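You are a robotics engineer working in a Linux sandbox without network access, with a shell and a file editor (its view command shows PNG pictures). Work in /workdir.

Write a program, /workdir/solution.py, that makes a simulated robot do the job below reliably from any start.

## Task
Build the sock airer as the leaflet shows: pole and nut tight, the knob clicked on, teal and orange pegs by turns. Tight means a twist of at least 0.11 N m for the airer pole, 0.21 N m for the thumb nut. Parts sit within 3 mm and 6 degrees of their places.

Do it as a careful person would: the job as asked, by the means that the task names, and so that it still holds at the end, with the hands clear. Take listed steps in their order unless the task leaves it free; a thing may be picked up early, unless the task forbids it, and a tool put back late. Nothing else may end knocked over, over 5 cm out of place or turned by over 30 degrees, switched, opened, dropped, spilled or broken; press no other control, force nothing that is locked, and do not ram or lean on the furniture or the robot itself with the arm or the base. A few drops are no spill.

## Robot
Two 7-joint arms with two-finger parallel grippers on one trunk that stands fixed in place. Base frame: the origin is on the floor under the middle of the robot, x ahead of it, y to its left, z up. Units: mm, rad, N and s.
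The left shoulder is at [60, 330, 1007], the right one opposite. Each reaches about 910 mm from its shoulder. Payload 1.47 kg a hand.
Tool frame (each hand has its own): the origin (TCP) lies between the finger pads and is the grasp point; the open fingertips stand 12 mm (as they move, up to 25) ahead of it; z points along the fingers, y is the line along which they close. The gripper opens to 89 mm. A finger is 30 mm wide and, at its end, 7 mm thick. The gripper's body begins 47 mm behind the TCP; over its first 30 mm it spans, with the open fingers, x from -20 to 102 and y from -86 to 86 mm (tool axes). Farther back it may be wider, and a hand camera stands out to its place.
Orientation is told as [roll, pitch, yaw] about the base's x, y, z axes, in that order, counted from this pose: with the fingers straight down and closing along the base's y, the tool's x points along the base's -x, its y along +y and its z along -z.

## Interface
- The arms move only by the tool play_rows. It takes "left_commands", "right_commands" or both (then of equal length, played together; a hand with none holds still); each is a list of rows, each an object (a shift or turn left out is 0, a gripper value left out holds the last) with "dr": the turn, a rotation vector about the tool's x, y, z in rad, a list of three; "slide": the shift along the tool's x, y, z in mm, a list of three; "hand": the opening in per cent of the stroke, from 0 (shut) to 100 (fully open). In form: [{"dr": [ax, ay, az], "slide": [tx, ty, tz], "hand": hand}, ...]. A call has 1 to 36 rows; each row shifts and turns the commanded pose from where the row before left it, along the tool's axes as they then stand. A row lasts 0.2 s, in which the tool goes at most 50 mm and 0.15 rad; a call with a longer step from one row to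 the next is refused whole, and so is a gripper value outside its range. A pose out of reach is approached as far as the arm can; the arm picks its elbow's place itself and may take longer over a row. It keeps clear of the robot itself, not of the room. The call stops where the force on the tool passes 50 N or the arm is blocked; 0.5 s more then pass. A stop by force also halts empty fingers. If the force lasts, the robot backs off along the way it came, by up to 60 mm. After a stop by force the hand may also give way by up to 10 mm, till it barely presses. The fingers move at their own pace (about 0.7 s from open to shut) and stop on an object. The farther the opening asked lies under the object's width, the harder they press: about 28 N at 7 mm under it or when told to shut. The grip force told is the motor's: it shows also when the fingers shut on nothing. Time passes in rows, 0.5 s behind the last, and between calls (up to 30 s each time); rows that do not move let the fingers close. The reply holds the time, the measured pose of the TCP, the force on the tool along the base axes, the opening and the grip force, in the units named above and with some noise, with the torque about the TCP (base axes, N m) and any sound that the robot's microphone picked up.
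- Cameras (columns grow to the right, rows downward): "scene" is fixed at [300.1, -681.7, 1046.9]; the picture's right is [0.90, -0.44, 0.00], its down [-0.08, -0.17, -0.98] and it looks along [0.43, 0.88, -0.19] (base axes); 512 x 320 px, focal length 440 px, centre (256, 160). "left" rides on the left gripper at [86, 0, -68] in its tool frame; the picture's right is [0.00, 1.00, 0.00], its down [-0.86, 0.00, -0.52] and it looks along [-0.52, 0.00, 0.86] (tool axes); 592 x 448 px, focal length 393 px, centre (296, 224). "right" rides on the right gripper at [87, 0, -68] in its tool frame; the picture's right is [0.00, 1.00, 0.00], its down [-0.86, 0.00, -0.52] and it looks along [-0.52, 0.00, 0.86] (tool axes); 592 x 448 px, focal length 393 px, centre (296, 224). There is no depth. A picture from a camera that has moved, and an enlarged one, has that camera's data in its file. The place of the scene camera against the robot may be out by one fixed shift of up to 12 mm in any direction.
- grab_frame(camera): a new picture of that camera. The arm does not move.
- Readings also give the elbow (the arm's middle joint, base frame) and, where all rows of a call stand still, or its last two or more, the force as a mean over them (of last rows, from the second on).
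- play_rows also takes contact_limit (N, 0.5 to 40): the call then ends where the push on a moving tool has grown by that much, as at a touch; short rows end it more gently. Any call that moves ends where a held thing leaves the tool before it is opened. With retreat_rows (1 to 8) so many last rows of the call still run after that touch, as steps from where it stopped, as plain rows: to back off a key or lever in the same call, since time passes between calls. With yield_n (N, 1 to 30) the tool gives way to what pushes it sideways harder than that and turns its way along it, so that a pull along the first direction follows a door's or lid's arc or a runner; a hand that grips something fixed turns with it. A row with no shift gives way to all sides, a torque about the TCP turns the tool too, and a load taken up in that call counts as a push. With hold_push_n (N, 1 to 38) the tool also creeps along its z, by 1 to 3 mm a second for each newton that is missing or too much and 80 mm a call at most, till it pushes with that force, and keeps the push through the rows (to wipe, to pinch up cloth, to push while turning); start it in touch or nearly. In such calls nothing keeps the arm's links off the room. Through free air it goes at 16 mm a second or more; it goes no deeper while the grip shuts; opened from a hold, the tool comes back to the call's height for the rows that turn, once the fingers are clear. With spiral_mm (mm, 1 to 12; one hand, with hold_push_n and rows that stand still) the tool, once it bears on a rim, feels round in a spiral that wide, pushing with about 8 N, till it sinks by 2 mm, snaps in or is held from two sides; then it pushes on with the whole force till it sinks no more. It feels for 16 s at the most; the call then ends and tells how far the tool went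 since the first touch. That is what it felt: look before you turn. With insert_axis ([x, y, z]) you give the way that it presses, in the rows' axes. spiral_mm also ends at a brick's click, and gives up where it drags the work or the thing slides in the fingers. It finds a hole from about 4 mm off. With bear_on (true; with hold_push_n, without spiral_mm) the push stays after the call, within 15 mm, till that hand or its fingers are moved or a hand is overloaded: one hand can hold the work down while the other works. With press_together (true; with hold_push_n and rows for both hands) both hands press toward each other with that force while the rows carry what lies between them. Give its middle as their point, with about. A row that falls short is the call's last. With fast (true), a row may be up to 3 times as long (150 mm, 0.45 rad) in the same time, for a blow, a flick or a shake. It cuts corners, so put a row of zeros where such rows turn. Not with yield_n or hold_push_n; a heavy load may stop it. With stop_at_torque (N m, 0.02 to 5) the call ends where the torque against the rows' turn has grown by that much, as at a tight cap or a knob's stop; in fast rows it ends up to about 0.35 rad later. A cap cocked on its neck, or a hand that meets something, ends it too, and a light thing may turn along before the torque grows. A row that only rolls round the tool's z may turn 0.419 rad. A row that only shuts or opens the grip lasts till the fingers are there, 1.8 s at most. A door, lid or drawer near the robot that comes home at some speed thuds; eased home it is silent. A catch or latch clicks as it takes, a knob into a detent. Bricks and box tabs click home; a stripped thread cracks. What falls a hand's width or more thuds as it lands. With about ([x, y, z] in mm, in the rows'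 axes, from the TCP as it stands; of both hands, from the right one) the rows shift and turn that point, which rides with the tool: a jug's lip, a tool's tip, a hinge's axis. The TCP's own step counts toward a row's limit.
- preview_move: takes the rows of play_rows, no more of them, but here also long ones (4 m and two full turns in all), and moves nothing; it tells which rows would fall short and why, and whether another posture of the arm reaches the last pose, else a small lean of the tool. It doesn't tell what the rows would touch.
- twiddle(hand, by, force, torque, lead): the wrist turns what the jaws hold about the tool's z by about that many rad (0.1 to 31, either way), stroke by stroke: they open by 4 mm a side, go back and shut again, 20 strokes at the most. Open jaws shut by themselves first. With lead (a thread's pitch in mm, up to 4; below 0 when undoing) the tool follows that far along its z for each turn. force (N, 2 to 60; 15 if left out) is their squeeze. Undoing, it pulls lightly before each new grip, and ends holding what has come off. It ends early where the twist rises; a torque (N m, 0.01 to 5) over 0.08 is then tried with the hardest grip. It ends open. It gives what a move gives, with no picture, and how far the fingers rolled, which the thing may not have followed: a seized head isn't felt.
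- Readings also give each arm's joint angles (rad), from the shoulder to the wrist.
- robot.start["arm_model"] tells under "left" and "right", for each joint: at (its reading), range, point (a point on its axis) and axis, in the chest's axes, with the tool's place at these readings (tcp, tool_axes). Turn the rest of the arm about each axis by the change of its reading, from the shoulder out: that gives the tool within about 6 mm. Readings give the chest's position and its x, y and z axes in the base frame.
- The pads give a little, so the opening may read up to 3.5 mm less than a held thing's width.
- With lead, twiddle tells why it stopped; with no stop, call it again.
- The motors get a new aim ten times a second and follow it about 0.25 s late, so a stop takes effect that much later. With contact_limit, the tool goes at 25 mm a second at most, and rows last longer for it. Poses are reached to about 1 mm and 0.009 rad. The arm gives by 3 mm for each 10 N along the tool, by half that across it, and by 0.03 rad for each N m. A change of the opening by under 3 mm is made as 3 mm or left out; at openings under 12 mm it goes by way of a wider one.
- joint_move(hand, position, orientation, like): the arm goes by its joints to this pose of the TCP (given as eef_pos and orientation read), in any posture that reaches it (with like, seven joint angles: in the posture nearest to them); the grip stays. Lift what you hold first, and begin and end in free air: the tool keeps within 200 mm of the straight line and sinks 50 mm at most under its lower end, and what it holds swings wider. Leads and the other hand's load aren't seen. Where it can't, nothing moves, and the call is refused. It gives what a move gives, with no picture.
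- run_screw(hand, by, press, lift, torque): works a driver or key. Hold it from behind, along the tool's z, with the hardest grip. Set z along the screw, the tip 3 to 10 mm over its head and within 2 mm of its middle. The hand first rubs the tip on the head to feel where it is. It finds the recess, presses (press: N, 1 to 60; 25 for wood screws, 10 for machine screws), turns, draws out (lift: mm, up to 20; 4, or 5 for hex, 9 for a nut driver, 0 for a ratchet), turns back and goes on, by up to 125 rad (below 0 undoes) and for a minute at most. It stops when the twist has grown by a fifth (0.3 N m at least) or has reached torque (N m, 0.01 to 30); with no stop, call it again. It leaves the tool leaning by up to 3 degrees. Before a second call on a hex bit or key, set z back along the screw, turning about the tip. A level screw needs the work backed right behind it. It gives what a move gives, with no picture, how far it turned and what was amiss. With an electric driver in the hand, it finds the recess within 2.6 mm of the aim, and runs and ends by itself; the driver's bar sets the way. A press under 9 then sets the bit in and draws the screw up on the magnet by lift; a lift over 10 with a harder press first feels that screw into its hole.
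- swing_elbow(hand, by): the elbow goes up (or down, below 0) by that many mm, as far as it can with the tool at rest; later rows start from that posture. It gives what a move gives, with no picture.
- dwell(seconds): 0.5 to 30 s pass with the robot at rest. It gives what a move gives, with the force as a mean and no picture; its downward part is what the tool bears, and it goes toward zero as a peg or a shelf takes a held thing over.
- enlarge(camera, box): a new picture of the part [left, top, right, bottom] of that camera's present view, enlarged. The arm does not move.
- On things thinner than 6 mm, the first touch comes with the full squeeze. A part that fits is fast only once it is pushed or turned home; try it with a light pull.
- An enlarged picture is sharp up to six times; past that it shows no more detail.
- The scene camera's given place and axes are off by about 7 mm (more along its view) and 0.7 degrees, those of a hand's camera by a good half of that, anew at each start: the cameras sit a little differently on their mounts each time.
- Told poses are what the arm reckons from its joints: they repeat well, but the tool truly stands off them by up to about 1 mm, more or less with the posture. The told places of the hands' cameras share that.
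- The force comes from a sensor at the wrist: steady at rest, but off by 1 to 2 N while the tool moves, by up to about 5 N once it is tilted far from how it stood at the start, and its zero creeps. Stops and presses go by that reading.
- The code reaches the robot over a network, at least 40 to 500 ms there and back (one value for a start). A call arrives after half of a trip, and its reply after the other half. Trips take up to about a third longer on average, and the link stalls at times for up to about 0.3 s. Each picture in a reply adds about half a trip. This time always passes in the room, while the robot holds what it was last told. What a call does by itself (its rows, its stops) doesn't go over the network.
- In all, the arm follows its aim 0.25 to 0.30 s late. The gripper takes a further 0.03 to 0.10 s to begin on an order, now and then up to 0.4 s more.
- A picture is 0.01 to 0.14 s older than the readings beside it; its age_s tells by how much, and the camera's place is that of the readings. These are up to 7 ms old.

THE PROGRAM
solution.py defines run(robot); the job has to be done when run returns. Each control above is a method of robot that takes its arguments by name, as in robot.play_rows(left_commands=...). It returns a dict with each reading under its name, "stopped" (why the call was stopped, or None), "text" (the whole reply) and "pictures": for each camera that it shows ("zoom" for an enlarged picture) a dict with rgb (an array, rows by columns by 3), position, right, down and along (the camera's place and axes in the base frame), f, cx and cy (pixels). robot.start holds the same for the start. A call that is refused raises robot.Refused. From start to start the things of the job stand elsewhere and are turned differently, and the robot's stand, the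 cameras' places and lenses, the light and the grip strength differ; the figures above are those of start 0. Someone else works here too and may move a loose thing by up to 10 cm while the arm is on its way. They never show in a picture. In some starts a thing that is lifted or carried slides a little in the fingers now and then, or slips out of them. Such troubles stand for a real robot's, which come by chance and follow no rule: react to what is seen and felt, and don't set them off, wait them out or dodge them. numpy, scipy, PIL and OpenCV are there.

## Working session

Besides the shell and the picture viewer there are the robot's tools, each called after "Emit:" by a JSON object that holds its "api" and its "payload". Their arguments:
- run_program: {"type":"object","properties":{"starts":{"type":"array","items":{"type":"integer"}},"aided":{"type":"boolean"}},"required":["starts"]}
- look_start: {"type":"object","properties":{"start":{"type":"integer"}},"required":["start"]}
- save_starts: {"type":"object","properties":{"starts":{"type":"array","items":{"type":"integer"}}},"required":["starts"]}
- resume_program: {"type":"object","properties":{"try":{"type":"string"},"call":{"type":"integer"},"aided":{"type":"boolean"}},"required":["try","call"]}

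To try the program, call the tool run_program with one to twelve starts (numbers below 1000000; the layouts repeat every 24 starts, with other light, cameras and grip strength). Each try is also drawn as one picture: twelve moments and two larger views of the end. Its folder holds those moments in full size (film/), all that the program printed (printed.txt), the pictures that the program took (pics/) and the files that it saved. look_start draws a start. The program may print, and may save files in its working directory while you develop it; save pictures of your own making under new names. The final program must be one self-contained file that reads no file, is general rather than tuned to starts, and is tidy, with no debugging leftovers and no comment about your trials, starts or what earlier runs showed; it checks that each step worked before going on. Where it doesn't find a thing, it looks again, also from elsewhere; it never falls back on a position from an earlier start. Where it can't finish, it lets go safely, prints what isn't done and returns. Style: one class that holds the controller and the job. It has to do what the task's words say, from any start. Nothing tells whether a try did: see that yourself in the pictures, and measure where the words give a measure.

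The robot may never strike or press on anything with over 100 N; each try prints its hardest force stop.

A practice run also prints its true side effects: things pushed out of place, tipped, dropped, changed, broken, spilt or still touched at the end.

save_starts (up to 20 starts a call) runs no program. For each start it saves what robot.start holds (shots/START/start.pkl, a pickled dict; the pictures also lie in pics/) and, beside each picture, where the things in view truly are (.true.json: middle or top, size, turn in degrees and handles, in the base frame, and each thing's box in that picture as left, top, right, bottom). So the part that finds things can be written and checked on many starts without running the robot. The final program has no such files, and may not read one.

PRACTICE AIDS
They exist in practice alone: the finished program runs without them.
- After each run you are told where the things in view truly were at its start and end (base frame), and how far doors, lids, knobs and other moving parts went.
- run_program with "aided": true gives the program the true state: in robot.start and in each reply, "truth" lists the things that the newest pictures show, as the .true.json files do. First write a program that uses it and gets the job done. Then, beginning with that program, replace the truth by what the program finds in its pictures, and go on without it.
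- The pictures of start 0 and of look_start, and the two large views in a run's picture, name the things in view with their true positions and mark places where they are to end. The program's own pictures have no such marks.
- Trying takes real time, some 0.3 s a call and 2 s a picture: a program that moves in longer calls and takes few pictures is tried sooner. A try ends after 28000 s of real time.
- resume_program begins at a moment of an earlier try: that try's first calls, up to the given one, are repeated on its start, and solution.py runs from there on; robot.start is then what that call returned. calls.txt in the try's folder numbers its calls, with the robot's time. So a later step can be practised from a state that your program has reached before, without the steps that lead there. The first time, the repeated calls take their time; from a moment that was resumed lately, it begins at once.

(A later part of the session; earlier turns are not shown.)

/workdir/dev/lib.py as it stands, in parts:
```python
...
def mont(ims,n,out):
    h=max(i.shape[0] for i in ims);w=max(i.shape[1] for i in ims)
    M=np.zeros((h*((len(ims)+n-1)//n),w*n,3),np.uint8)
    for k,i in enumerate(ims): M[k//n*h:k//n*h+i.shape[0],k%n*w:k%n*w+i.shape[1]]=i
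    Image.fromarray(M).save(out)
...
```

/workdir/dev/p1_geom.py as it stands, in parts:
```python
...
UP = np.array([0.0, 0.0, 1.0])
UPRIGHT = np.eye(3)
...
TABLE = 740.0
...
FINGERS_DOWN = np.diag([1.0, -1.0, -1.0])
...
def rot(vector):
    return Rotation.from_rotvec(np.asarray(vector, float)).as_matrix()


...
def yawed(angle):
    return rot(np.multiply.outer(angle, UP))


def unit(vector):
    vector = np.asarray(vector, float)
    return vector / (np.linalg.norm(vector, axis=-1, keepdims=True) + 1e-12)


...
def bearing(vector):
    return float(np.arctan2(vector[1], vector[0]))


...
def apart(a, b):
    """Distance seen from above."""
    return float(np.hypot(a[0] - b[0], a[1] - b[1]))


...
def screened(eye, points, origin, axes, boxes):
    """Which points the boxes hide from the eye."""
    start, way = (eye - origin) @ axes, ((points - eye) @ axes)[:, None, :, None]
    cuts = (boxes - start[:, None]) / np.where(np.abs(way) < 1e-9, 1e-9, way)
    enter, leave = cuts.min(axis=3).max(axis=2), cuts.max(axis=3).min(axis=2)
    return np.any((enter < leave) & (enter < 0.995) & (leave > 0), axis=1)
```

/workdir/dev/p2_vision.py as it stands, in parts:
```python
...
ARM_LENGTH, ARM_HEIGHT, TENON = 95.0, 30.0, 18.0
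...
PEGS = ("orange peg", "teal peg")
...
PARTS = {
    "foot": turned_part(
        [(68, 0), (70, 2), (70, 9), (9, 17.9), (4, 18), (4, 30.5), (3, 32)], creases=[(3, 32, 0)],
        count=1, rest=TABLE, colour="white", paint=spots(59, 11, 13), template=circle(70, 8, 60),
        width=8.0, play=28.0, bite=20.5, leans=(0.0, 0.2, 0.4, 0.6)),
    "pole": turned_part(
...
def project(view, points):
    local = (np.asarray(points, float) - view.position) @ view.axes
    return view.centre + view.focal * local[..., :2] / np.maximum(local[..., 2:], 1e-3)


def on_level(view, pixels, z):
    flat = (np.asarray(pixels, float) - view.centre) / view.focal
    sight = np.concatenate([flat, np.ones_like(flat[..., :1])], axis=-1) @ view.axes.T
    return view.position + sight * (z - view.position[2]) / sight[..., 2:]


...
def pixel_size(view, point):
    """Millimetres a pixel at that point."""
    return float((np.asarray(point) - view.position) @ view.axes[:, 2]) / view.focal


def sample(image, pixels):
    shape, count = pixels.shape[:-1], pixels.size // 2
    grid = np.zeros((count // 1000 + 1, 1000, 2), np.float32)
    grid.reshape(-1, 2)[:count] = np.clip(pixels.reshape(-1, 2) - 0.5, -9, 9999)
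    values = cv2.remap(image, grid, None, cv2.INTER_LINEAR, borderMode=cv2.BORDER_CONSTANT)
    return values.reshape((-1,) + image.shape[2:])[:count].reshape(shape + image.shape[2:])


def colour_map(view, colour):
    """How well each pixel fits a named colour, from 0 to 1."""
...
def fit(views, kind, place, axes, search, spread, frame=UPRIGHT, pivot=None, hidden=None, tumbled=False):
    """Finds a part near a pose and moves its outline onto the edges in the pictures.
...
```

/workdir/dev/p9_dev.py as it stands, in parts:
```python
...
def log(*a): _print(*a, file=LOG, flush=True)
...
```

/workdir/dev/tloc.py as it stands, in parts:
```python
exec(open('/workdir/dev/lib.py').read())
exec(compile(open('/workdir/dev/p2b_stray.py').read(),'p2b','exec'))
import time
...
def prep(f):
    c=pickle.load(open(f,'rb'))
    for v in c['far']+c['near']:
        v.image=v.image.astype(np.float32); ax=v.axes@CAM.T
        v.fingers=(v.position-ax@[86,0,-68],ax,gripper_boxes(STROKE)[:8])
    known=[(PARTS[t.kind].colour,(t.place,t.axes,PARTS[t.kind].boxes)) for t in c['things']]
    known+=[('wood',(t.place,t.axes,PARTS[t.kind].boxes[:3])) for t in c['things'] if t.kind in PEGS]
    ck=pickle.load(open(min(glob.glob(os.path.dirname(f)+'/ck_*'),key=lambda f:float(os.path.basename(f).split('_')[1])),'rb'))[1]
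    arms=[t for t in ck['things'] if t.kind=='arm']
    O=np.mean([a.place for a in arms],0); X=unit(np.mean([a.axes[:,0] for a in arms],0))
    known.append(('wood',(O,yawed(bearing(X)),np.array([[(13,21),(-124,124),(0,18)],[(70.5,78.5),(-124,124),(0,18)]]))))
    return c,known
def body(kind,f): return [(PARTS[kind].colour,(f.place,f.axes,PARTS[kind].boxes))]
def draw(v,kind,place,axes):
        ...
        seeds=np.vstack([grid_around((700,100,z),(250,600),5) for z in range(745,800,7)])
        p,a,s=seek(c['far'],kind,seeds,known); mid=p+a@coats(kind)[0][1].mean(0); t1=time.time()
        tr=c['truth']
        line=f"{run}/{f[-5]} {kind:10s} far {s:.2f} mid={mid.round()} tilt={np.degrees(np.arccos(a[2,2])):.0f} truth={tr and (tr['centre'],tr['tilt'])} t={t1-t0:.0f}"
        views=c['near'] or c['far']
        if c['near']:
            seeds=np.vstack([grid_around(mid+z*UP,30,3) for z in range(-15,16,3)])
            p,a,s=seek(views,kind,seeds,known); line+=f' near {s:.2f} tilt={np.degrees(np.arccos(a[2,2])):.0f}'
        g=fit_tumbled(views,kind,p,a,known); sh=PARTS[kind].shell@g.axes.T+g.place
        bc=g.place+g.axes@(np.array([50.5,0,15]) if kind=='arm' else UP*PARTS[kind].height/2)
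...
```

```bash
cd /workdir; cat > dev/p2b_stray.py <<'E'


# ---------------------------------------------------------------- parts that lie anyhow
# A skin is a table of surface samples: a point, and its normal times the area that it stands for.

def turned_skin(profile, count, x=0.0):
    """The skin of what a line of (radius, height) sweeps out round z."""
    a, b = np.array(profile[:-1], float), np.array(profile[1:], float)
    areas = np.r_[0, np.cumsum(np.pi * (a + b)[:, 0] * np.linalg.norm(b - a, axis=1))]
    piece, share = np.divmod(np.interp((np.arange(count) + 0.5) / count * areas[-1], areas, np.arange(len(areas))), 1)
    a, b, out = a[piece.astype(int)], b[piece.astype(int)], yawed(2.4 * np.arange(count))[:, :, 0]
    (r, z), (dr, dz) = (a + share[:, None] * (b - a)).T[..., None], unit(b - a).T[..., None]
    return np.c_[r * out + z * UP + [x, 0, 0], (dz * out - dr * UP) * areas[-1] / count]


def beam_skin(start, end, across, count):
    """The skin of a beam's four sides; across holds its two half widths as vectors."""
    k, (u, v) = np.arange(count)[:, None], np.array(across, float)
    normal, aside = np.where(k % 2, u, v) * np.where(k % 4 < 2, 1, -1), np.where(k % 2, v, u)
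    points = np.array(start) + (k + 0.5) / count * np.subtract(end, start) + normal + aside * (k * 0.618 % 1 * 2 - 1)
    return np.c_[points, unit(normal) * np.linalg.norm(aside, axis=1)[:, None] * 8 * np.linalg.norm(np.subtract(end, start)) / count]


def coats(kind):
    """A part's colours, each with the skin that has it."""
    part = PARTS[kind]
    if kind == "arm":
        ring = [(6.5, TENON), (11, TENON), (11, ARM_HEIGHT), (6.5, ARM_HEIGHT)]
        return [("pale", np.vstack([beam_skin((-5, 0, 24), (85, 0, 24), [(0, 5, 0), (0, 0, 6)], 60),
                                    beam_skin((0, 0, 0), (0, 0, TENON), [(0, 5, 0), (5, 0, 0)], 20),
                                    turned_skin(ring, 34, ARM_LENGTH)]))]
    profile = [(r, z) for r, z in part.profile if z <= 104]
    hole = part.bore[0][0] if part.bore else 0.0
    profile = [(hole, 0.0)] + profile + [(hole, profile[-1][1])]
    if kind in PEGS:
        return [(part.colour, turned_skin(profile[3:], 34)), ("pale", turned_skin(profile[:4], 34))]
    return [(part.colour, turned_skin(profile, 89))]


def covered(view, bodies):
    """Where the bodies, each given as origin, axes and boxes, appear in a picture."""
    mask = np.zeros(view.image.shape[:2], np.uint8)
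    for origin, axes, boxes in bodies:
        for box in boxes + [-1.5, 1.5]:
            corners = np.stack(np.meshgrid(*box), -1).reshape(-1, 3) @ axes.T + origin
            if np.min((corners - view.position) @ view.axes[:, 2]) > 10:
                cv2.fillConvexPoly(mask, cv2.convexHull(np.int32(project(view, corners))), 1)
    return mask > 0


def evidence(view, colour, radius, known):
    """Above 0 where a patch of that colour and about that radius is seen, below 0 where none is, 0 on known things."""
    span = radius / pixel_size(view, on_level(view, view.centre, TABLE))
    paint = colour_map(view, colour.replace("pale", "wood"))
    if colour == "pale":
        light = np.log(view.image[..., 0] + 0.5 * view.image[..., 1] + 10)
        disc = cv2.getStructuringElement(cv2.MORPH_ELLIPSE, (2 * int(span) + 3,) * 2)
        paint = paint * np.clip(2.5 * cv2.morphologyEx(light, cv2.MORPH_TOPHAT, disc) - 0.2, 0, 1)
    alike = covered(view, [body for shade, body in known if shade == colour.replace("pale", "wood")])
    others = covered(view, [body for _, body in known] + [view.fingers])
    paint = paint * ~alike
    crowded = np.clip(2.5 * cv2.GaussianBlur(paint, (0, 0), 2 * span) - 0.9, 0, 1)
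    standing_out = 2 * paint * (1 - crowded) - 1
    return cv2.GaussianBlur(np.where(others, np.maximum(standing_out, 0), standing_out), (0, 0), 1.0)


def seek(views, kind, seeds, known):
    """Distinct poses with their middles near the seeds, in which a part covers most of its colours in the views."""
    skins = coats(kind)
    middle = skins[0][1][:, :3].mean(0)
    maps = {colour: [evidence(view, colour, PARTS[kind].radius, known) for view in views] for colour, _ in skins}
    chance = np.random.default_rng(0)

    def worth(middles, axes):
        total = 0.0
        for colour, skin in skins:
            points = middles[:, None] + (skin[:, :3] - middle) @ axes.transpose(0, 2, 1)
            facing = [np.abs(np.einsum("pji,pj->pi", axes, unit(view.position - middles)) @ skin[:, 3:].T) for view in views]
            seen = sum(np.sum(sample(field, project(view, points)) * weights, 1)
                       for view, field, weights in zip(views, maps[colour], facing))
            sunk = np.maximum(TABLE - 1 - points[..., 2].min(1), 0)
            total = total + 2 * seen / np.linalg.norm(skin[:, 3:], axis=1).sum() - 0.15 * sunk
        return total / len(skins)

    painted = sum(sample(field, project(view, seeds)) for view, field in zip(views, maps[skins[0][0]]))
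    middles = np.repeat(seeds[np.argsort(-painted)[:1000]], 20, axis=0)
    axes = Rotation.from_quat(chance.normal(size=(len(middles), 4))).as_matrix()
    long, lever = (np.array([1.0, 0, 0]), 40.0) if kind == "arm" else (UP, max(PARTS[kind].height / 2, 15.0))
    for stride in np.geomspace(4.0, 0.5, 14):
        scores = worth(middles, axes)
        order = np.argsort(-scores)
        cells = np.round(np.c_[middles / 20, 1.5 * axes @ long, 1.2 * axes[:, :, 2]])[order]
        order = order[np.sort(np.unique(cells, axis=0, return_index=True)[1])[:int(40 * stride) + 20]]
        poses = [(scores[k], middles[k], axes[k]) for k in order]
        parents = np.resize(order, 2500)
        noise = chance.normal(size=(len(parents), 7)) * stride * (np.arange(len(parents)) >= len(order))[:, None]
        middles = middles[parents] + 0.7 * noise[:, :3]
        axes = axes[parents] @ rot(noise[:, 3:6] / lever + 0.25 * noise[:, 6:] * long)
    return poses


def fit_tumbled(views, kind, poses, known):
    """Fits a part's edges from the best of the poses, also turned over and upright, and gives the best fit."""
    middle = coats(kind)[0][1][:, :3].mean(0)
    starts = [(pivot, axes) for _, pivot, axes in poses[:6]]
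    if kind != "arm":
        starts += [(poses[0][1], axes @ over) for axes in (poses[0][2], UPRIGHT) for over in (UPRIGHT, FINGERS_DOWN)]

    def hidden(view, points):
        return np.any([screened(view.position, points + 2 * UP, *body) for body in [view.fingers] + [b for _, b in known]], 0)

    fits = [fit(views, kind, pivot - axes @ middle, axes, [2, 2, 3, 0.3 * (kind == "arm"), 0, 0.55 * (kind == "hub")],
                [5, 5, 5, 0.2, 0.2, 0.2 * (kind in ("hub", "arm"))], axes, pivot, hidden, tumbled=True) for pivot, axes in starts]
    return max(fits, key=lambda found: (found.support - 0.5) * found.count if found.count else -np.inf)
E
python3 - <<'E'
s=open('/workdir/dev/tloc.py').read()
s=s.replace("    return c,known\n","""    for ks,bx in ((PEGS,[(-60,60),(-36,36),(-4,32)]),(('bush','disc','pole'),[(-94,94),(-35,35),(-8,0)])):
        P=np.array([t.place for t in ck['things'] if t.kind in ks]); X=np.linalg.svd(P-P.mean(0))[2][0]
        known.append(('wood',(P.mean(0),yawed(bearing(X)),np.array([bx],float))))
    return c,known
""")
s=s.replace("p,a,s=seek(c['far'],kind,seeds,known); mid=p+a@coats(kind)[0][1].mean(0);","ps=seek(c['far'],kind,seeds,known); s,mid,a=ps[0]; s2=max([p[0] for p in ps if apart(p[1],mid)>50],default=-9);")
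s=s.replace("far {s:.2f}","far {s:.2f}/{s2:.2f}").replace("p,a,s=seek(views,kind,seeds,known);","ps=seek(views,kind,seeds,known); s,_,a=ps[0];").replace("fit_tumbled(views,kind,p,a,known)","fit_tumbled(views,kind,ps,known)")
open('/workdir/dev/tloc.py','w').write(s)
E
cat > /tmp/rl.sh <<'E'
cd /workdir; export OMP_NUM_THREADS=1; (python3 dev/tloc.py 41 42 43 44 > /tmp/o1 2>&1 & python3 dev/tloc.py 45 46 48 53 > /tmp/o2 2>&1; wait); cat /tmp/o1 /tmp/o2 | sed -E 's/\.0//g; s/\. / /g; s/ +/ /g; s/truth=//; s/\.\]/]/g'
E
bash /tmp/rl.sh
```

```text
41/0 arm far 0.91/-90 mid=[575 558 770] tilt=5 ([575, 558, 762], 0) t=3 near 1.71 tilt=4 fit 0.96/553 c=[575 557 761] tilt=1 low=746.1 t=4
41/1 orange peg far 2.69/0.32 mid=[ 619 -131 749] tilt=88 ([613, -103, 747], 87) t=2 near 31 tilt=87 fit 0.90/630 c=[ 613 -102 747] tilt=87 low=739.8 t=4
41/2 teal peg far 24/-90 mid=[ 657 -124 822] tilt=59 ([660, -114, 800], 21) t=2 near 1.74 tilt=86 fit 0.63/458 c=[ 658 -120 798] tilt=8 low=760.6 t=4
41/3 orange peg far 22/-90 mid=[ 683 -140 810] tilt=69 ([682, -140, 782], 0) t=2 near 1.82 tilt=65 fit 0.97/420 c=[ 682 -139 781] tilt=1 low=743.9 t=4
41/4 teal peg far 1.71/-90 mid=[ 625 -176 751] tilt=86 ([598, -186, 747], 87) t=2 near 2.95 tilt=87 fit 0.91/573 c=[ 598 -186 747] tilt=87 low=739.4 t=4
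42/0 arm far 2.12/-90 mid=[620 330 756] tilt=171 ([619, 329, 747], 10) t=2 near 2.30 tilt=11 fit 0.97/445 c=[620 329 747] tilt=10 low=739.8 t=4
42/1 arm far 28/-90 mid=[776 435 752] tilt=75 ([776, 428, 751], 90) t=2 near 2.24 tilt=70 fit 0.97/463 c=[777 428 751] tilt=89 low=740.3 t=4
42/2 arm far 1.16/-90 mid=[555 452 774] tilt=177 ([556, 451, 780], 180) t=2 near 1.67 tilt=177 fit 0.97/554 c=[556 451 780] tilt=180 low=765 t=3
42/3 disc far 8.43/-90 mid=[801 34 753] tilt=20 ([800, 34, 753], 0) t=2 near 5.49 tilt=8 fit 0.98/513 c=[800 34 753] tilt=180 low=748.2 t=4
42/4 nut far 2.82/-90 mid=[533 122 748] tilt=162 None t=2 fit 0.80/257 c=[532 122 743] tilt=12 low=734.7 t=5
42/5 knob far 1.23/-90 mid=[ 621 -230 754] tilt=155 None t=2 fit 0.88/93 c=[ 621 -230 755] tilt=146 low=739.6 t=3
43/0 pole far 0.97/-90 mid=[817 -96 783] tilt=45 None t=2 fit 0.27/391 c=[ 835 -110 760] tilt=138 low=689.2 t=8
43/1 bush far 4.62/-90 mid=[ 646 -140 748] tilt=163 ([886, -74, 745], 180) t=2 near 00 tilt=138 fit 00/0 c=[ 632 -156 754] tilt=138 low=739.5 t=2
43/2 hub far 2.40/-90 mid=[521 283 752] tilt=2 ([523, 282, 752], 0) t=2 near 2.89 tilt=160 fit 0.98/1114 c=[524 282 752] tilt=0 low=739.4 t=6
43/3 disc far 1.73/-90 mid=[516 144 756] tilt=26 ([771, -14, 750], 169) t=2 near 00 tilt=140 fit 00/0 c=[538 141 765] tilt=140 low=744.9 t=2
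43/4 nut far 5.81/5.38 mid=[725 -43 748] tilt=166 None t=2 fit 0.63/640 c=[725 -44 743] tilt=5 low=735.2 t=6
43/5 knob far 3.28/-90 mid=[511 -68 752] tilt=91 None t=2 fit 0.74/252 c=[511 -68 753] tilt=86 low=740.7 t=4
44/0 arm far 1.40/-90 mid=[645 422 768] tilt=4 ([645, 422, 762], 0) t=2 near 1.61 tilt=19 fit 0.98/518 c=[646 421 763] tilt=1 low=747.5 t=4
44/1 arm far 1.80/-90 mid=[822 448 757] tilt=59 ([817, 449, 748], 90) t=2 near 2.64 tilt=88 fit 0.93/470 c=[818 448 748] tilt=86 low=739.1 t=4
44/2 arm far 1.56/-90 mid=[711 372 773] tilt=15 ([710, 372, 765], 14) t=2 near 1.51 tilt=17 fit 0.96/508 c=[710 371 765] tilt=14 low=739.9 t=4
44/3 disc far 1.69/-90 mid=[540 192 810] tilt=171 ([704, 93, 745], 0) t=2 near 00 tilt=31 fit 00/0 c=[510 162 795] tilt=31 low=777.7 t=2
44/4 nut far 4.17/-90 mid=[759 41 751] tilt=149 None t=2 fit 0.19/580 c=[759 41 749] tilt=33 low=739.2 t=5
44/5 knob far 3.46/-90 mid=[ 561 -134 753] tilt=68 None t=2 fit 0.72/284 c=[ 560 -134 752] tilt=83 low=740.8 t=3
45/0 arm far 1.67/-90 mid=[635 368 759] tilt=169 ([636, 366, 747], 10) t=3 near 1.54 tilt=161 fit 0.99/517 c=[636 367 747] tilt=10 low=739.7 t=4
45/1 arm far 1.60/-90 mid=[754 450 769] tilt=86 ([760, 447, 770], 90) t=2 near 2.15 tilt=85 fit 0.97/512 c=[760 447 770] tilt=89 low=759.6 t=4
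45/2 arm far 0.97/-90 mid=[701 468 768] tilt=14 ([699, 466, 780], 180) t=2 near 18 tilt=11 fit 0.97/556 c=[700 467 780] tilt=180 low=765.1 t=3
45/3 disc far 5.91/-90 mid=[643 101 746] tilt=177 ([642, 101, 745], 0) t=2 near 55 tilt=4 fit 0.91/578 c=[642 101 745] tilt=1 low=740 t=4
45/4 nut far 3.94/-90 mid=[654 98 745] tilt=178 None t=2 fit 0.32/373 c=[654 97 746] tilt=19 low=736.8 t=5
45/5 knob far 36/-90 mid=[540 76 752] tilt=90 None t=2 fit 0.80/215 c=[540 76 753] tilt=89 low=740.8 t=3
46/0 arm far 3.45/-90 mid=[698 304 749] tilt=99 ([692, 306, 748], 90) t=2 near 37 tilt=88 fit 0.96/570 c=[693 307 749] tilt=89 low=740.7 t=4
46/1 orange peg far 2.63/-90 mid=[602 111 748] tilt=88 ([631, 111, 747], 87) t=2 near 2.67 tilt=88 fit 0.84/509 c=[632 111 746] tilt=85 low=736.9 t=4
46/2 teal peg far 3.55/0.63 mid=[675 35 749] tilt=87 ([678, 5, 747], 87) t=1 near 35 tilt=86 fit 0.85/608 c=[679 4 746] tilt=84 low=737 t=4
46/3 orange peg far 2.44/1.62 mid=[565 66 748] tilt=92 ([577, 40, 747], 87) t=1 near 2.62 tilt=87 fit 0.86/554 c=[578 41 747] tilt=85 low=738.9 t=4
46/4 teal peg far 1.44/-90 mid=[ 643 -149 807] tilt=61 ([643, -149, 782], 0) t=2 near 1.62 tilt=73 fit 0.99/418 c=[ 643 -149 781] tilt=1 low=744.2 t=4
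48/0 pole far 15/-90 mid=[805 -52 748] tilt=90 None t=2 fit 0.15/291 c=[806 -53 703] tilt=178 low=609.6 t=9
48/1 hub far 3.62/-90 mid=[ 562 -141 756] tilt=172 ([565, -140, 752], 0) t=2 near 3.26 tilt=168 fit 0.99/1118 c=[ 564 -140 752] tilt=0 low=740.3 t=6
48/2 disc far 4.95/-90 mid=[782 7 751] tilt=163 ([780, 7, 753], 0) t=2 near 2.87 tilt=11 fit 0.98/506 c=[780 7 753] tilt=180 low=747.7 t=4
48/3 nut far 5.10/-90 mid=[783 16 752] tilt=46 None t=2 fit 0.31/376 c=[783 18 752] tilt=24 low=742.7 t=5
48/4 knob far 00/00 mid=[ 946 -420 769] tilt=65 None t=2 fit 00/0 c=[ 946 -419 770] tilt=65 low=755.4 t=1
53/0 arm far 0.94/-90 mid=[629 484 772] tilt=7 ([630, 482, 762], 0) t=3 near 1.93 tilt=7 fit 0.99/481 c=[630 482 762] tilt=0 low=747 t=4
53/1 arm far 1.75/-90 mid=[678 394 756] tilt=176 ([678, 392, 755], 180) t=2 near 2.25 tilt=175 fit 0.98/561 c=[678 393 755] tilt=180 low=739.7 t=4
53/2 arm far 1.79/-90 mid=[740 534 750] tilt=103 ([737, 539, 753], 90) t=2 near 2.86 tilt=84 fit 0.96/497 c=[737 539 753] tilt=89 low=744.6 t=4
53/3 disc far 8.22/-90 mid=[773 1 754] tilt=9 ([775, 1, 753], 0) t=2 near 5.42 tilt=5 fit 0.92/638 c=[774 1 753] tilt=0 low=747.6 t=5
53/4 nut far 5.22/-90 mid=[600 -17 749] tilt=158 None t=2 fit 0.81/448 c=[600 -17 746] tilt=0 low=739.2 t=5
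53/5 knob far 00/00 mid=[932 534 768] tilt=96 None t=2 fit 0.18/146 c=[599 213 767] tilt=134 low=752 t=1
```

```bash
cd /workdir; python3 - <<'E'
s=open('/workdir/dev/tloc.py').read(); open('/tmp/tl0.py','w').write(s[:s.index('ims=[]')])
E
cat > /tmp/v6.py <<'E'
exec(open('/tmp/tl0.py').read())
ims=[]
for s,k,vs in [(43,0,(0,7)),(48,0,(4,5)),(43,1,(4,5)),(44,3,(0,7))]:
    c,known=prep(f'runs/031_start{s}/case_{k}.pkl'); kind=c['kind']
    for i in vs:
        v=c['far'][i]; m=evidence(v,PARTS[kind].colour,PARTS[kind].radius,known)
        ims+=[cv2.resize(x,(444,336),interpolation=cv2.INTER_AREA) for x in (v.image.astype(np.uint8),np.repeat((127+127*m).astype(np.uint8)[...,None],3,2))]
mont(ims,4,'/tmp/a.png')
E
python3 /tmp/v6.py
```

```text
(no output)
```

View /tmp/a.png

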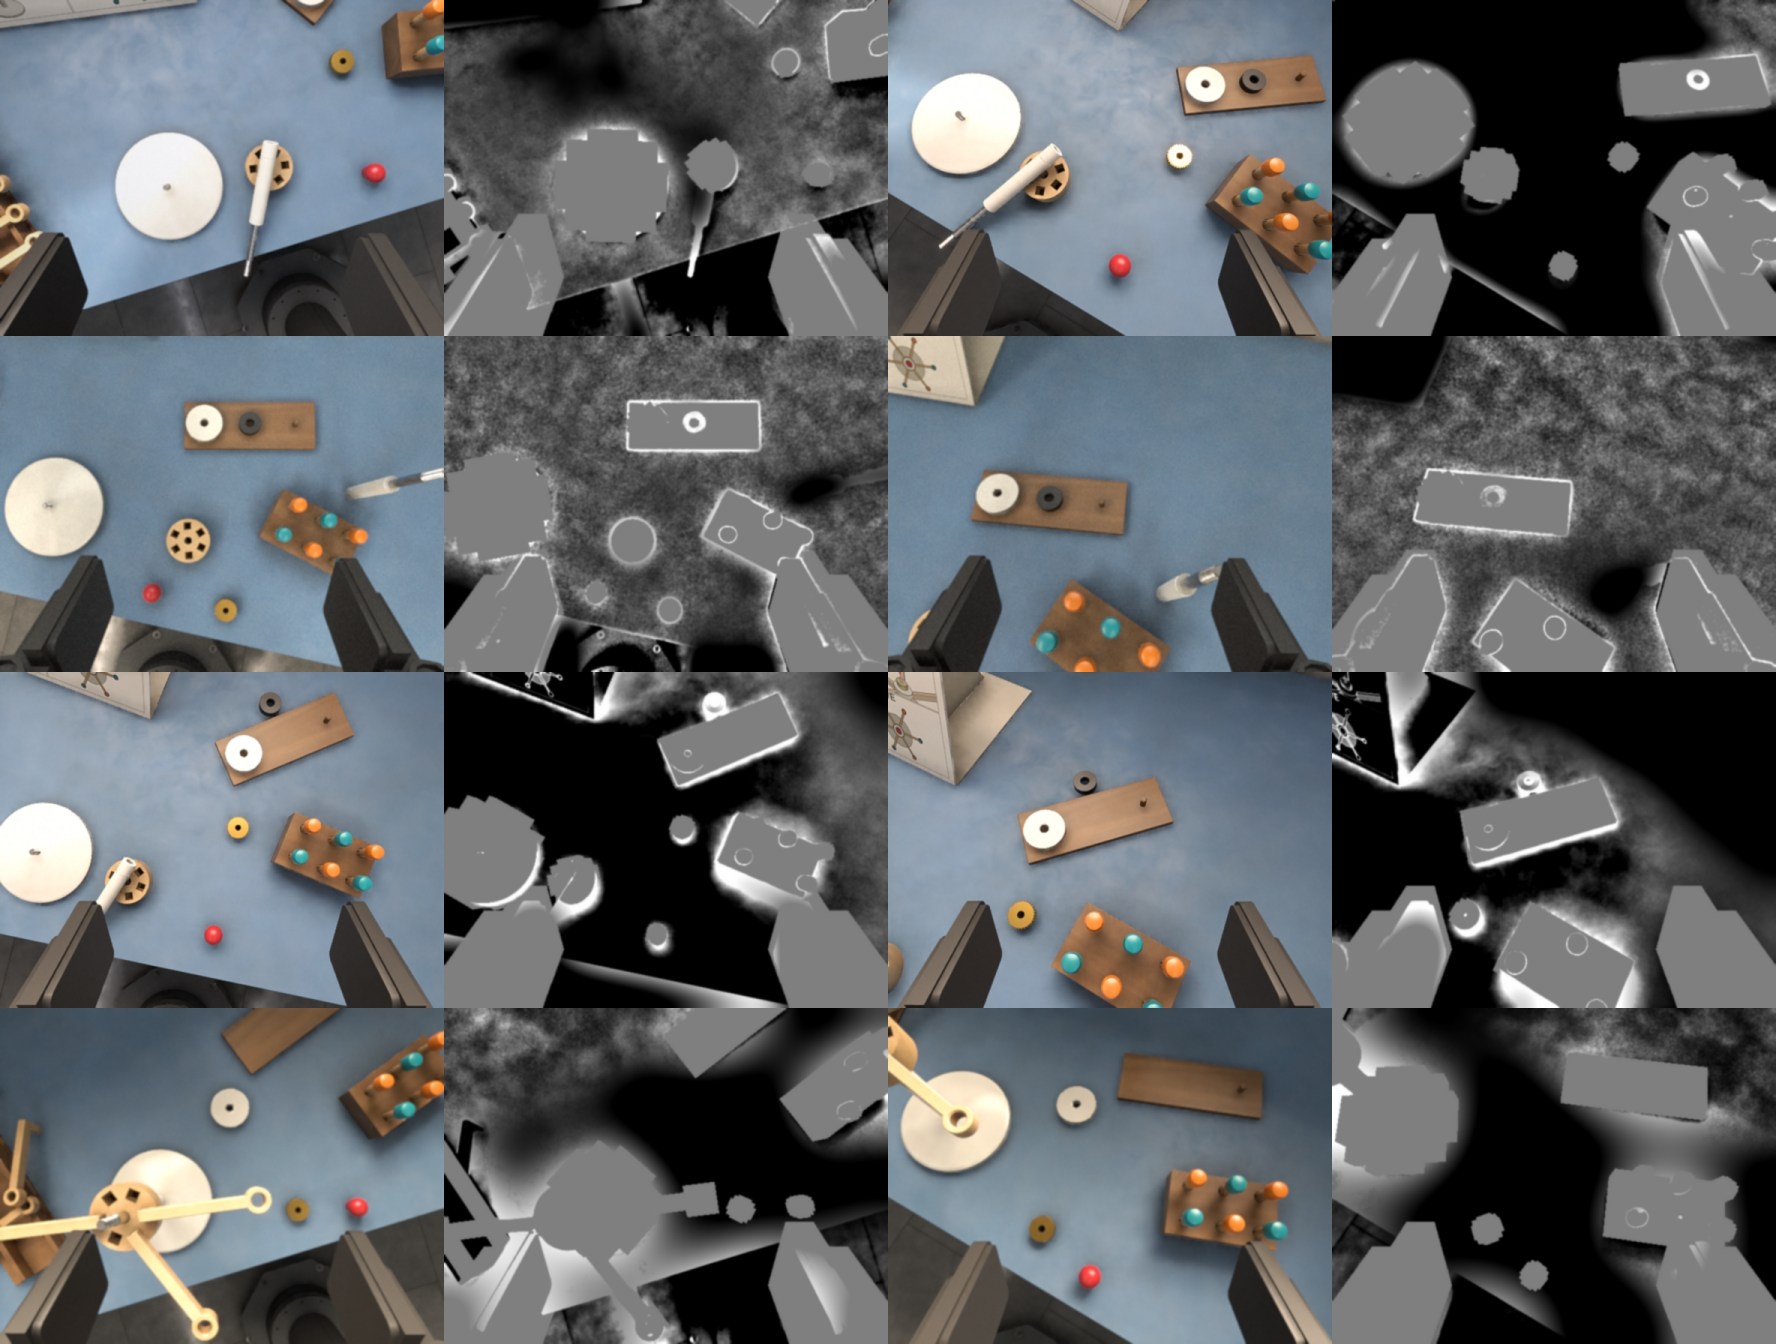

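View /tmp/loc41.png

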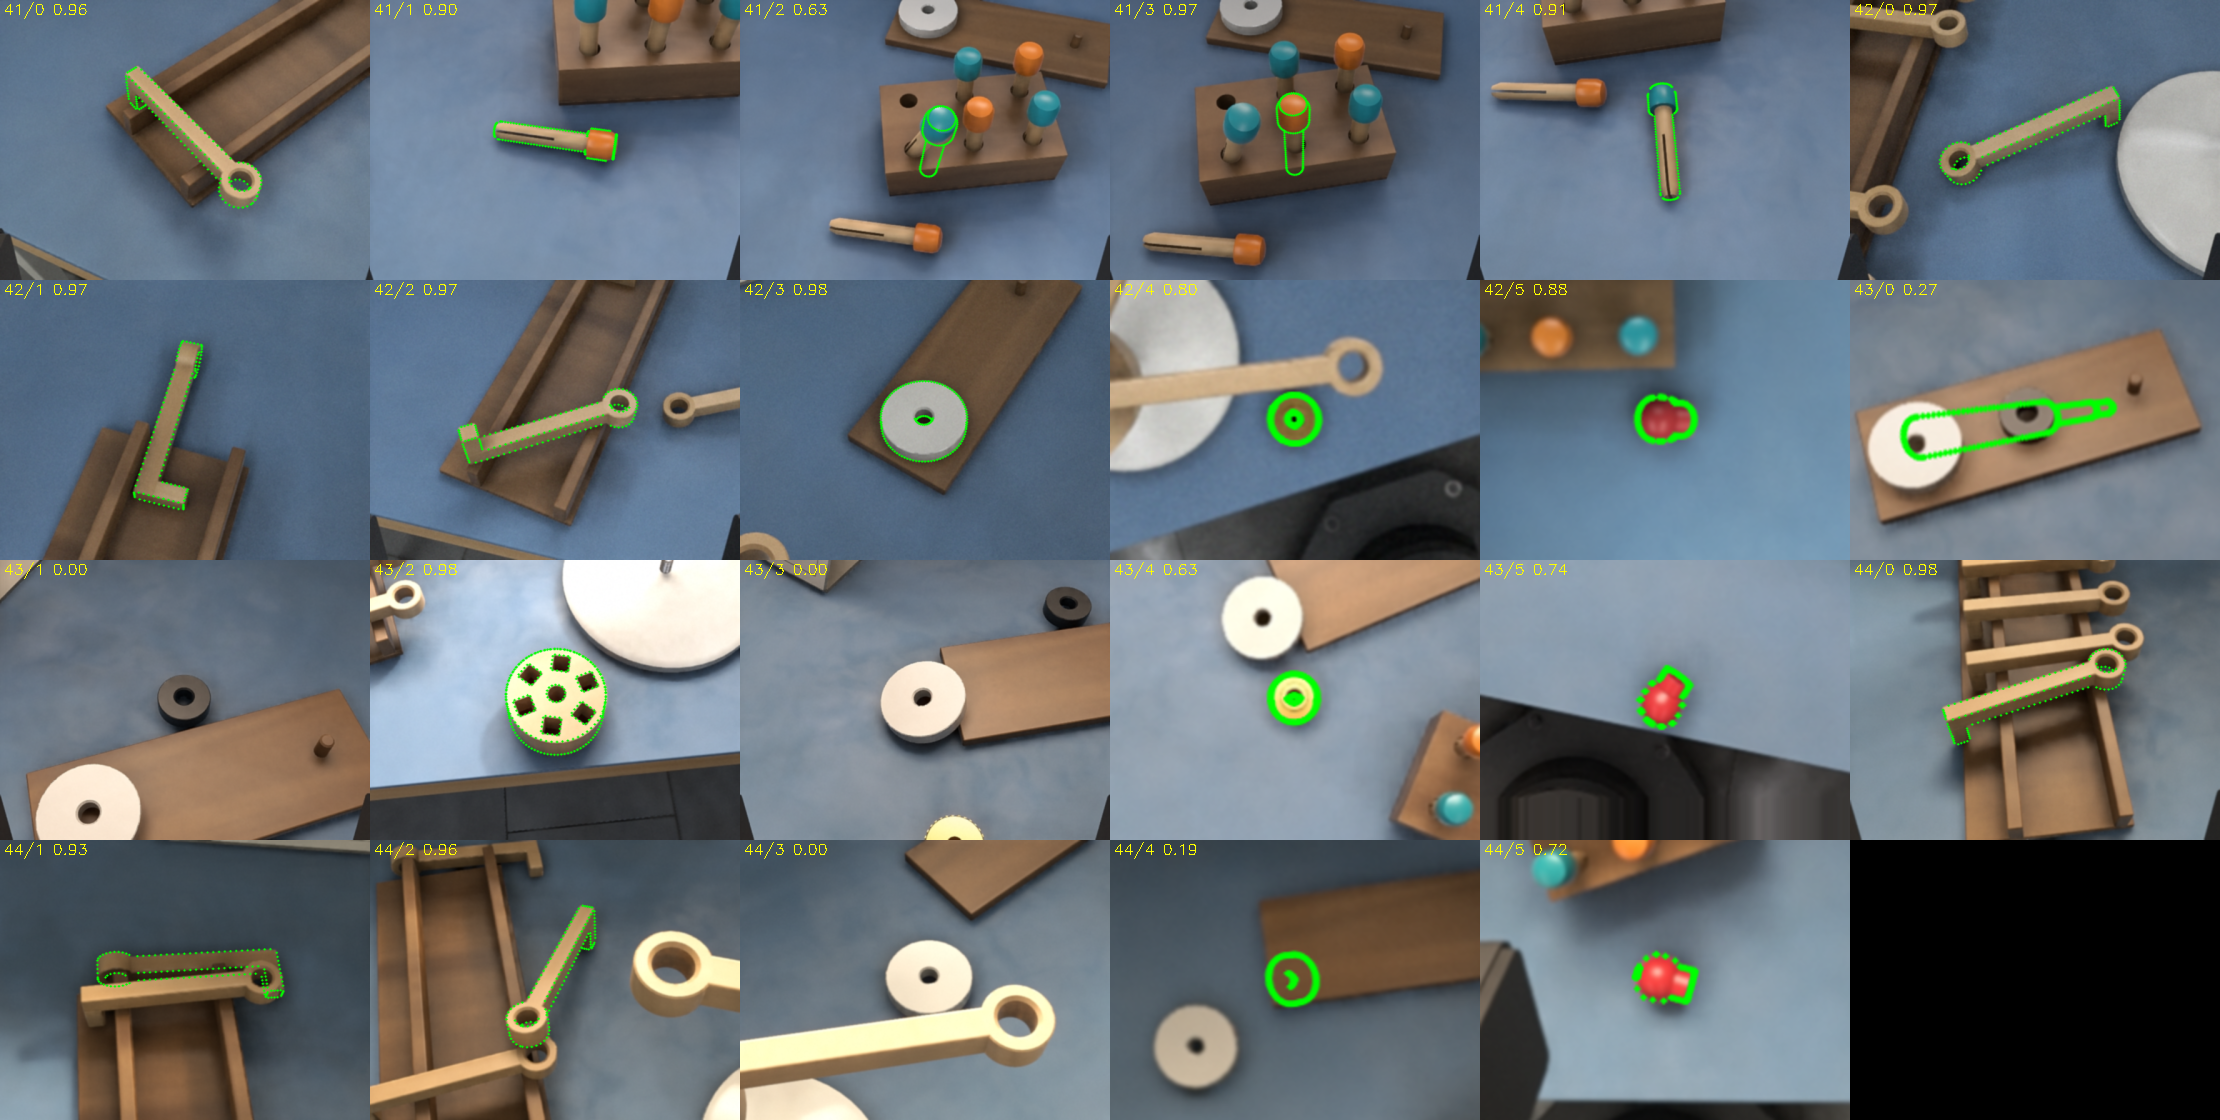

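```bash
cd /workdir; python3 - <<'E'
s=open('/workdir/dev/p2b_stray.py').read()
a=s.index('def evidence'); b=s.index('def seek')
s=s[:a]+'''def evidence(view, colour, radius, known):
    """Above 0 where a patch of that colour and about that radius stands out, below 0 where none does, 0 on known things."""
    span = radius / pixel_size(view, on_level(view, view.centre, TABLE))
    weights = {"wood": (2, 0.7, 0), "white": (3.5, 0, 0), "dark": (0, 0, -2.5), "teal": (-3, 3, 0)}.get(colour, (1, 0.5, -1.5))
    contrast = cv2.morphologyEx(np.log(view.image + 8) @ np.float32(weights), cv2.MORPH_TOPHAT, np.ones((2 * int(span) + 1,) * 2))
    paint = colour_map(view, colour) * np.clip(contrast - 0.3, 0, 1) * ~covered(view, [b for c, b in known if c == colour])
    crowded = np.clip(2.5 * cv2.GaussianBlur(paint, (0, 0), 2 * span) - 0.9, 0, 1)
    standing_out = 2 * paint * (1 - crowded) - 1
    unseen = covered(view, [body for _, body in known] + [view.fingers])
    return cv2.GaussianBlur(np.where(unseen, np.maximum(standing_out, 0), standing_out), (0, 0), 1.0)


'''+s[b:]
s=s.replace('"pale"','"wood"')
s=s.replace('''    return max(fits, key=lambda found: (found.support - 0.5) * found.count if found.count else -np.inf)''','''
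    def merit(found):
        sunk = max(TABLE - 1 - (PARTS[kind].shell @ found.axes[2]).min() - found.place[2], 0)
        return (found.support - 0.5 - 0.03 * sunk) * found.count if found.count else -np.inf

    return max(fits, key=merit)''')
open('/workdir/dev/p2b_stray.py','w').write(s)
s=open('/workdir/dev/tloc.py').read()
s=s.replace("        if c['near']:\n            seeds","        if c['near']:\n            known=[(None if len(b[2])==1 else s,b) for s,b in known]\n            seeds")
s=s.replace("far {s:.2f}/{s2:.2f}","far {s:.2f}")
open('/workdir/dev/tloc.py','w').write(s)
E
sed -i 's/s\/\\.0\/\/g; //' /tmp/rl.sh; bash /tmp/rl.sh | sed -E 's/ t=[0-9]+//g'
```

```text
41/0 arm far 0.95 mid=[574 559 768] tilt=4 ([575.0, 558.0, 762.0], 0) near 1.78 tilt=6 fit 0.96/553 c=[575 557 761] tilt=1 low=746.1
41/1 orange peg far 2.65 mid=[ 619 -130 754] tilt=81 ([613.0, -103.0, 747.0], 87) near 3.08 tilt=85 fit 0.91/626 c=[ 613 -102 747] tilt=87 low=739.9
41/2 teal peg far 1.13 mid=[ 659 -124 815] tilt=69 ([660.0, -114.0, 800.0], 21) near 1.97 tilt=28 fit 0.95/488 c=[ 660 -113 800] tilt=21 low=764.0
41/3 orange peg far 0.57 mid=[ 685 -138 801] tilt=64 ([682.0, -140.0, 782.0], 0) near 1.20 tilt=62 fit 0.97/420 c=[ 682 -139 781] tilt=1 low=743.9
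41/4 teal peg far 1.53 mid=[ 625 -176 750] tilt=88 ([598.0, -186.0, 747.0], 87) near 2.77 tilt=87 fit 0.90/579 c=[ 598 -186 747] tilt=87 low=739.2
42/0 arm far 2.16 mid=[620 330 757] tilt=169 ([619.0, 329.0, 747.0], 10) near 2.33 tilt=11 fit 0.97/439 c=[620 329 747] tilt=10 low=739.9
42/1 arm far 2.09 mid=[776 434 754] tilt=79 ([776.0, 428.0, 751.0], 90) near 2.28 tilt=72 fit 0.98/464 c=[777 428 751] tilt=89 low=740.3
42/2 arm far 1.17 mid=[555 453 770] tilt=8 ([556.0, 451.0, 780.0], 180) near 1.70 tilt=176 fit 0.97/554 c=[556 451 780] tilt=180 low=765.0
42/3 disc far 8.30 mid=[801 33 752] tilt=17 ([800.0, 34.0, 753.0], 0) near 5.47 tilt=6 fit 0.98/514 c=[800 34 753] tilt=180 low=748.2
42/4 nut far 2.12 mid=[533 121 749] tilt=29 None fit 0.71/311 c=[533 122 748] tilt=176 low=739.8
42/5 knob far 0.72 mid=[ 621 -230 754] tilt=161 None fit 0.86/95 c=[ 621 -230 755] tilt=146 low=739.5
43/0 pole far 1.74 mid=[581 87 767] tilt=83 None fit 0.75/540 c=[544 100 763] tilt=107 low=733.1
43/1 bush far 2.37 mid=[565 72 744] tilt=2 ([886.0, -74.0, 745.0], 180) near 0.00 tilt=24 fit 0.00/0 c=[550 63 757] tilt=24 low=746.5
43/2 hub far 1.94 mid=[525 282 765] tilt=20 ([523.0, 282.0, 752.0], 0) near 2.70 tilt=153 fit 0.98/1114 c=[524 282 752] tilt=0 low=739.4
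43/3 disc far 7.88 mid=[771 -14 750] tilt=15 ([771.0, -14.0, 750.0], 169) near 5.25 tilt=171 fit 0.89/644 c=[770 -14 750] tilt=10 low=740.4
43/4 nut far 2.67 mid=[725 -44 747] tilt=169 None fit 0.57/804 c=[725 -43 746] tilt=175 low=737.8
43/5 knob far 2.51 mid=[511 -68 754] tilt=132 None fit 0.71/252 c=[511 -68 752] tilt=86 low=740.5
44/0 arm far 1.44 mid=[645 421 769] tilt=23 ([645.0, 422.0, 762.0], 0) near 1.72 tilt=18 fit 0.98/518 c=[646 421 763] tilt=1 low=747.5
44/1 arm far 1.92 mid=[824 448 753] tilt=59 ([817.0, 449.0, 748.0], 90) near 2.66 tilt=87 fit 0.93/470 c=[818 448 748] tilt=86 low=739.1
44/2 arm far 1.56 mid=[712 372 772] tilt=15 ([710.0, 372.0, 765.0], 14) near 1.56 tilt=18 fit 0.96/508 c=[710 371 765] tilt=14 low=739.9
44/3 disc far 8.36 mid=[704 92 749] tilt=0 ([704.0, 93.0, 745.0], 0) near 5.37 tilt=4 fit 0.96/482 c=[704 92 746] tilt=179 low=740.5
44/4 nut far 0.73 mid=[832 409 754] tilt=120 None fit 0.31/346 c=[834 408 755] tilt=118 low=738.9
44/5 knob far 2.53 mid=[ 560 -134 755] tilt=169 None fit 0.73/301 c=[ 560 -134 753] tilt=85 low=740.9
45/0 arm far 1.69 mid=[635 368 759] tilt=170 ([636.0, 366.0, 747.0], 10) near 1.63 tilt=14 fit 0.99/517 c=[636 367 747] tilt=10 low=739.7
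45/1 arm far 1.63 mid=[755 450 768] tilt=89 ([760.0, 447.0, 770.0], 90) near 2.21 tilt=83 fit 0.97/518 c=[760 447 770] tilt=89 low=759.6
45/2 arm far 0.97 mid=[700 468 765] tilt=167 ([699.0, 466.0, 780.0], 180) near 1.12 tilt=167 fit 0.97/556 c=[700 467 780] tilt=180 low=765.1
45/3 disc far 5.54 mid=[643 101 747] tilt=176 ([642.0, 101.0, 745.0], 0) near 4.87 tilt=177 fit 0.91/577 c=[642 101 745] tilt=1 low=740.0
45/4 nut far 0.08 mid=[ 649 -192 750] tilt=16 None fit 0.00/0 c=[ 649 -192 749] tilt=16 low=740.0
45/5 knob far 2.00 mid=[541 75 757] tilt=62 None fit 0.77/212 c=[540 76 752] tilt=95 low=739.7
46/0 arm far 3.46 mid=[698 304 749] tilt=94 ([692.0, 306.0, 748.0], 90) near 3.12 tilt=92 fit 0.96/570 c=[693 307 749] tilt=89 low=740.7
46/1 orange peg far 2.21 mid=[601 110 748] tilt=86 ([631.0, 111.0, 747.0], 87) near 2.71 tilt=86 fit 0.84/526 c=[632 111 746] tilt=84 low=736.8
46/2 teal peg far 3.35 mid=[675 34 750] tilt=84 ([678.0, 5.0, 747.0], 87) near 3.04 tilt=86 fit 0.85/609 c=[679 4 746] tilt=84 low=737.6
46/3 orange peg far 2.21 mid=[564 66 748] tilt=89 ([577.0, 40.0, 747.0], 87) near 2.57 tilt=86 fit 0.86/555 c=[578 41 747] tilt=85 low=738.9
46/4 teal peg far 1.32 mid=[ 644 -150 803] tilt=64 ([643.0, -149.0, 782.0], 0) near 1.78 tilt=101 fit 0.99/418 c=[ 643 -149 781] tilt=1 low=744.2
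48/0 pole far 0.20 mid=[790 -60 754] tilt=85 None fit 0.11/960 c=[782 -35 753] tilt=95 low=740.1
48/1 hub far 3.42 mid=[ 563 -143 755] tilt=8 ([565.0, -140.0, 752.0], 0) near 3.01 tilt=21 fit 0.99/1121 c=[ 564 -140 752] tilt=0 low=740.3
48/2 disc far 5.92 mid=[784 8 753] tilt=156 ([780.0, 7.0, 753.0], 0) near 3.84 tilt=3 fit 0.98/490 c=[780 7 753] tilt=180 low=747.8
48/3 nut far 2.32 mid=[ 693 -104 754] tilt=88 None fit 0.66/597 c=[ 691 -103 754] tilt=90 low=738.9
48/4 knob far 0.00 mid=[584 174 774] tilt=108 None fit 0.00/223 c=[584 177 759] tilt=171 low=743.9
53/0 arm far 0.95 mid=[629 484 773] tilt=3 ([630.0, 482.0, 762.0], 0) near 1.94 tilt=7 fit 0.99/481 c=[630 482 762] tilt=0 low=747.0
53/1 arm far 1.77 mid=[678 394 751] tilt=177 ([678.0, 392.0, 755.0], 180) near 2.24 tilt=173 fit 0.98/561 c=[678 393 755] tilt=180 low=739.7
53/2 arm far 1.81 mid=[741 534 751] tilt=101 ([737.0, 539.0, 753.0], 90) near 2.92 tilt=86 fit 0.95/484 c=[737 539 753] tilt=89 low=744.6
53/3 disc far 8.16 mid=[774 0 753] tilt=17 ([775.0, 1.0, 753.0], 0) near 5.39 tilt=5 fit 0.92/638 c=[774 1 753] tilt=0 low=747.6
53/4 nut far 4.67 mid=[600 -17 750] tilt=154 None fit 0.82/448 c=[600 -17 746] tilt=0 low=739.2
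53/5 knob far 0.00 mid=[924 527 768] tilt=25 None fit 0.23/100 c=[587 207 779] tilt=94 low=766.2
```

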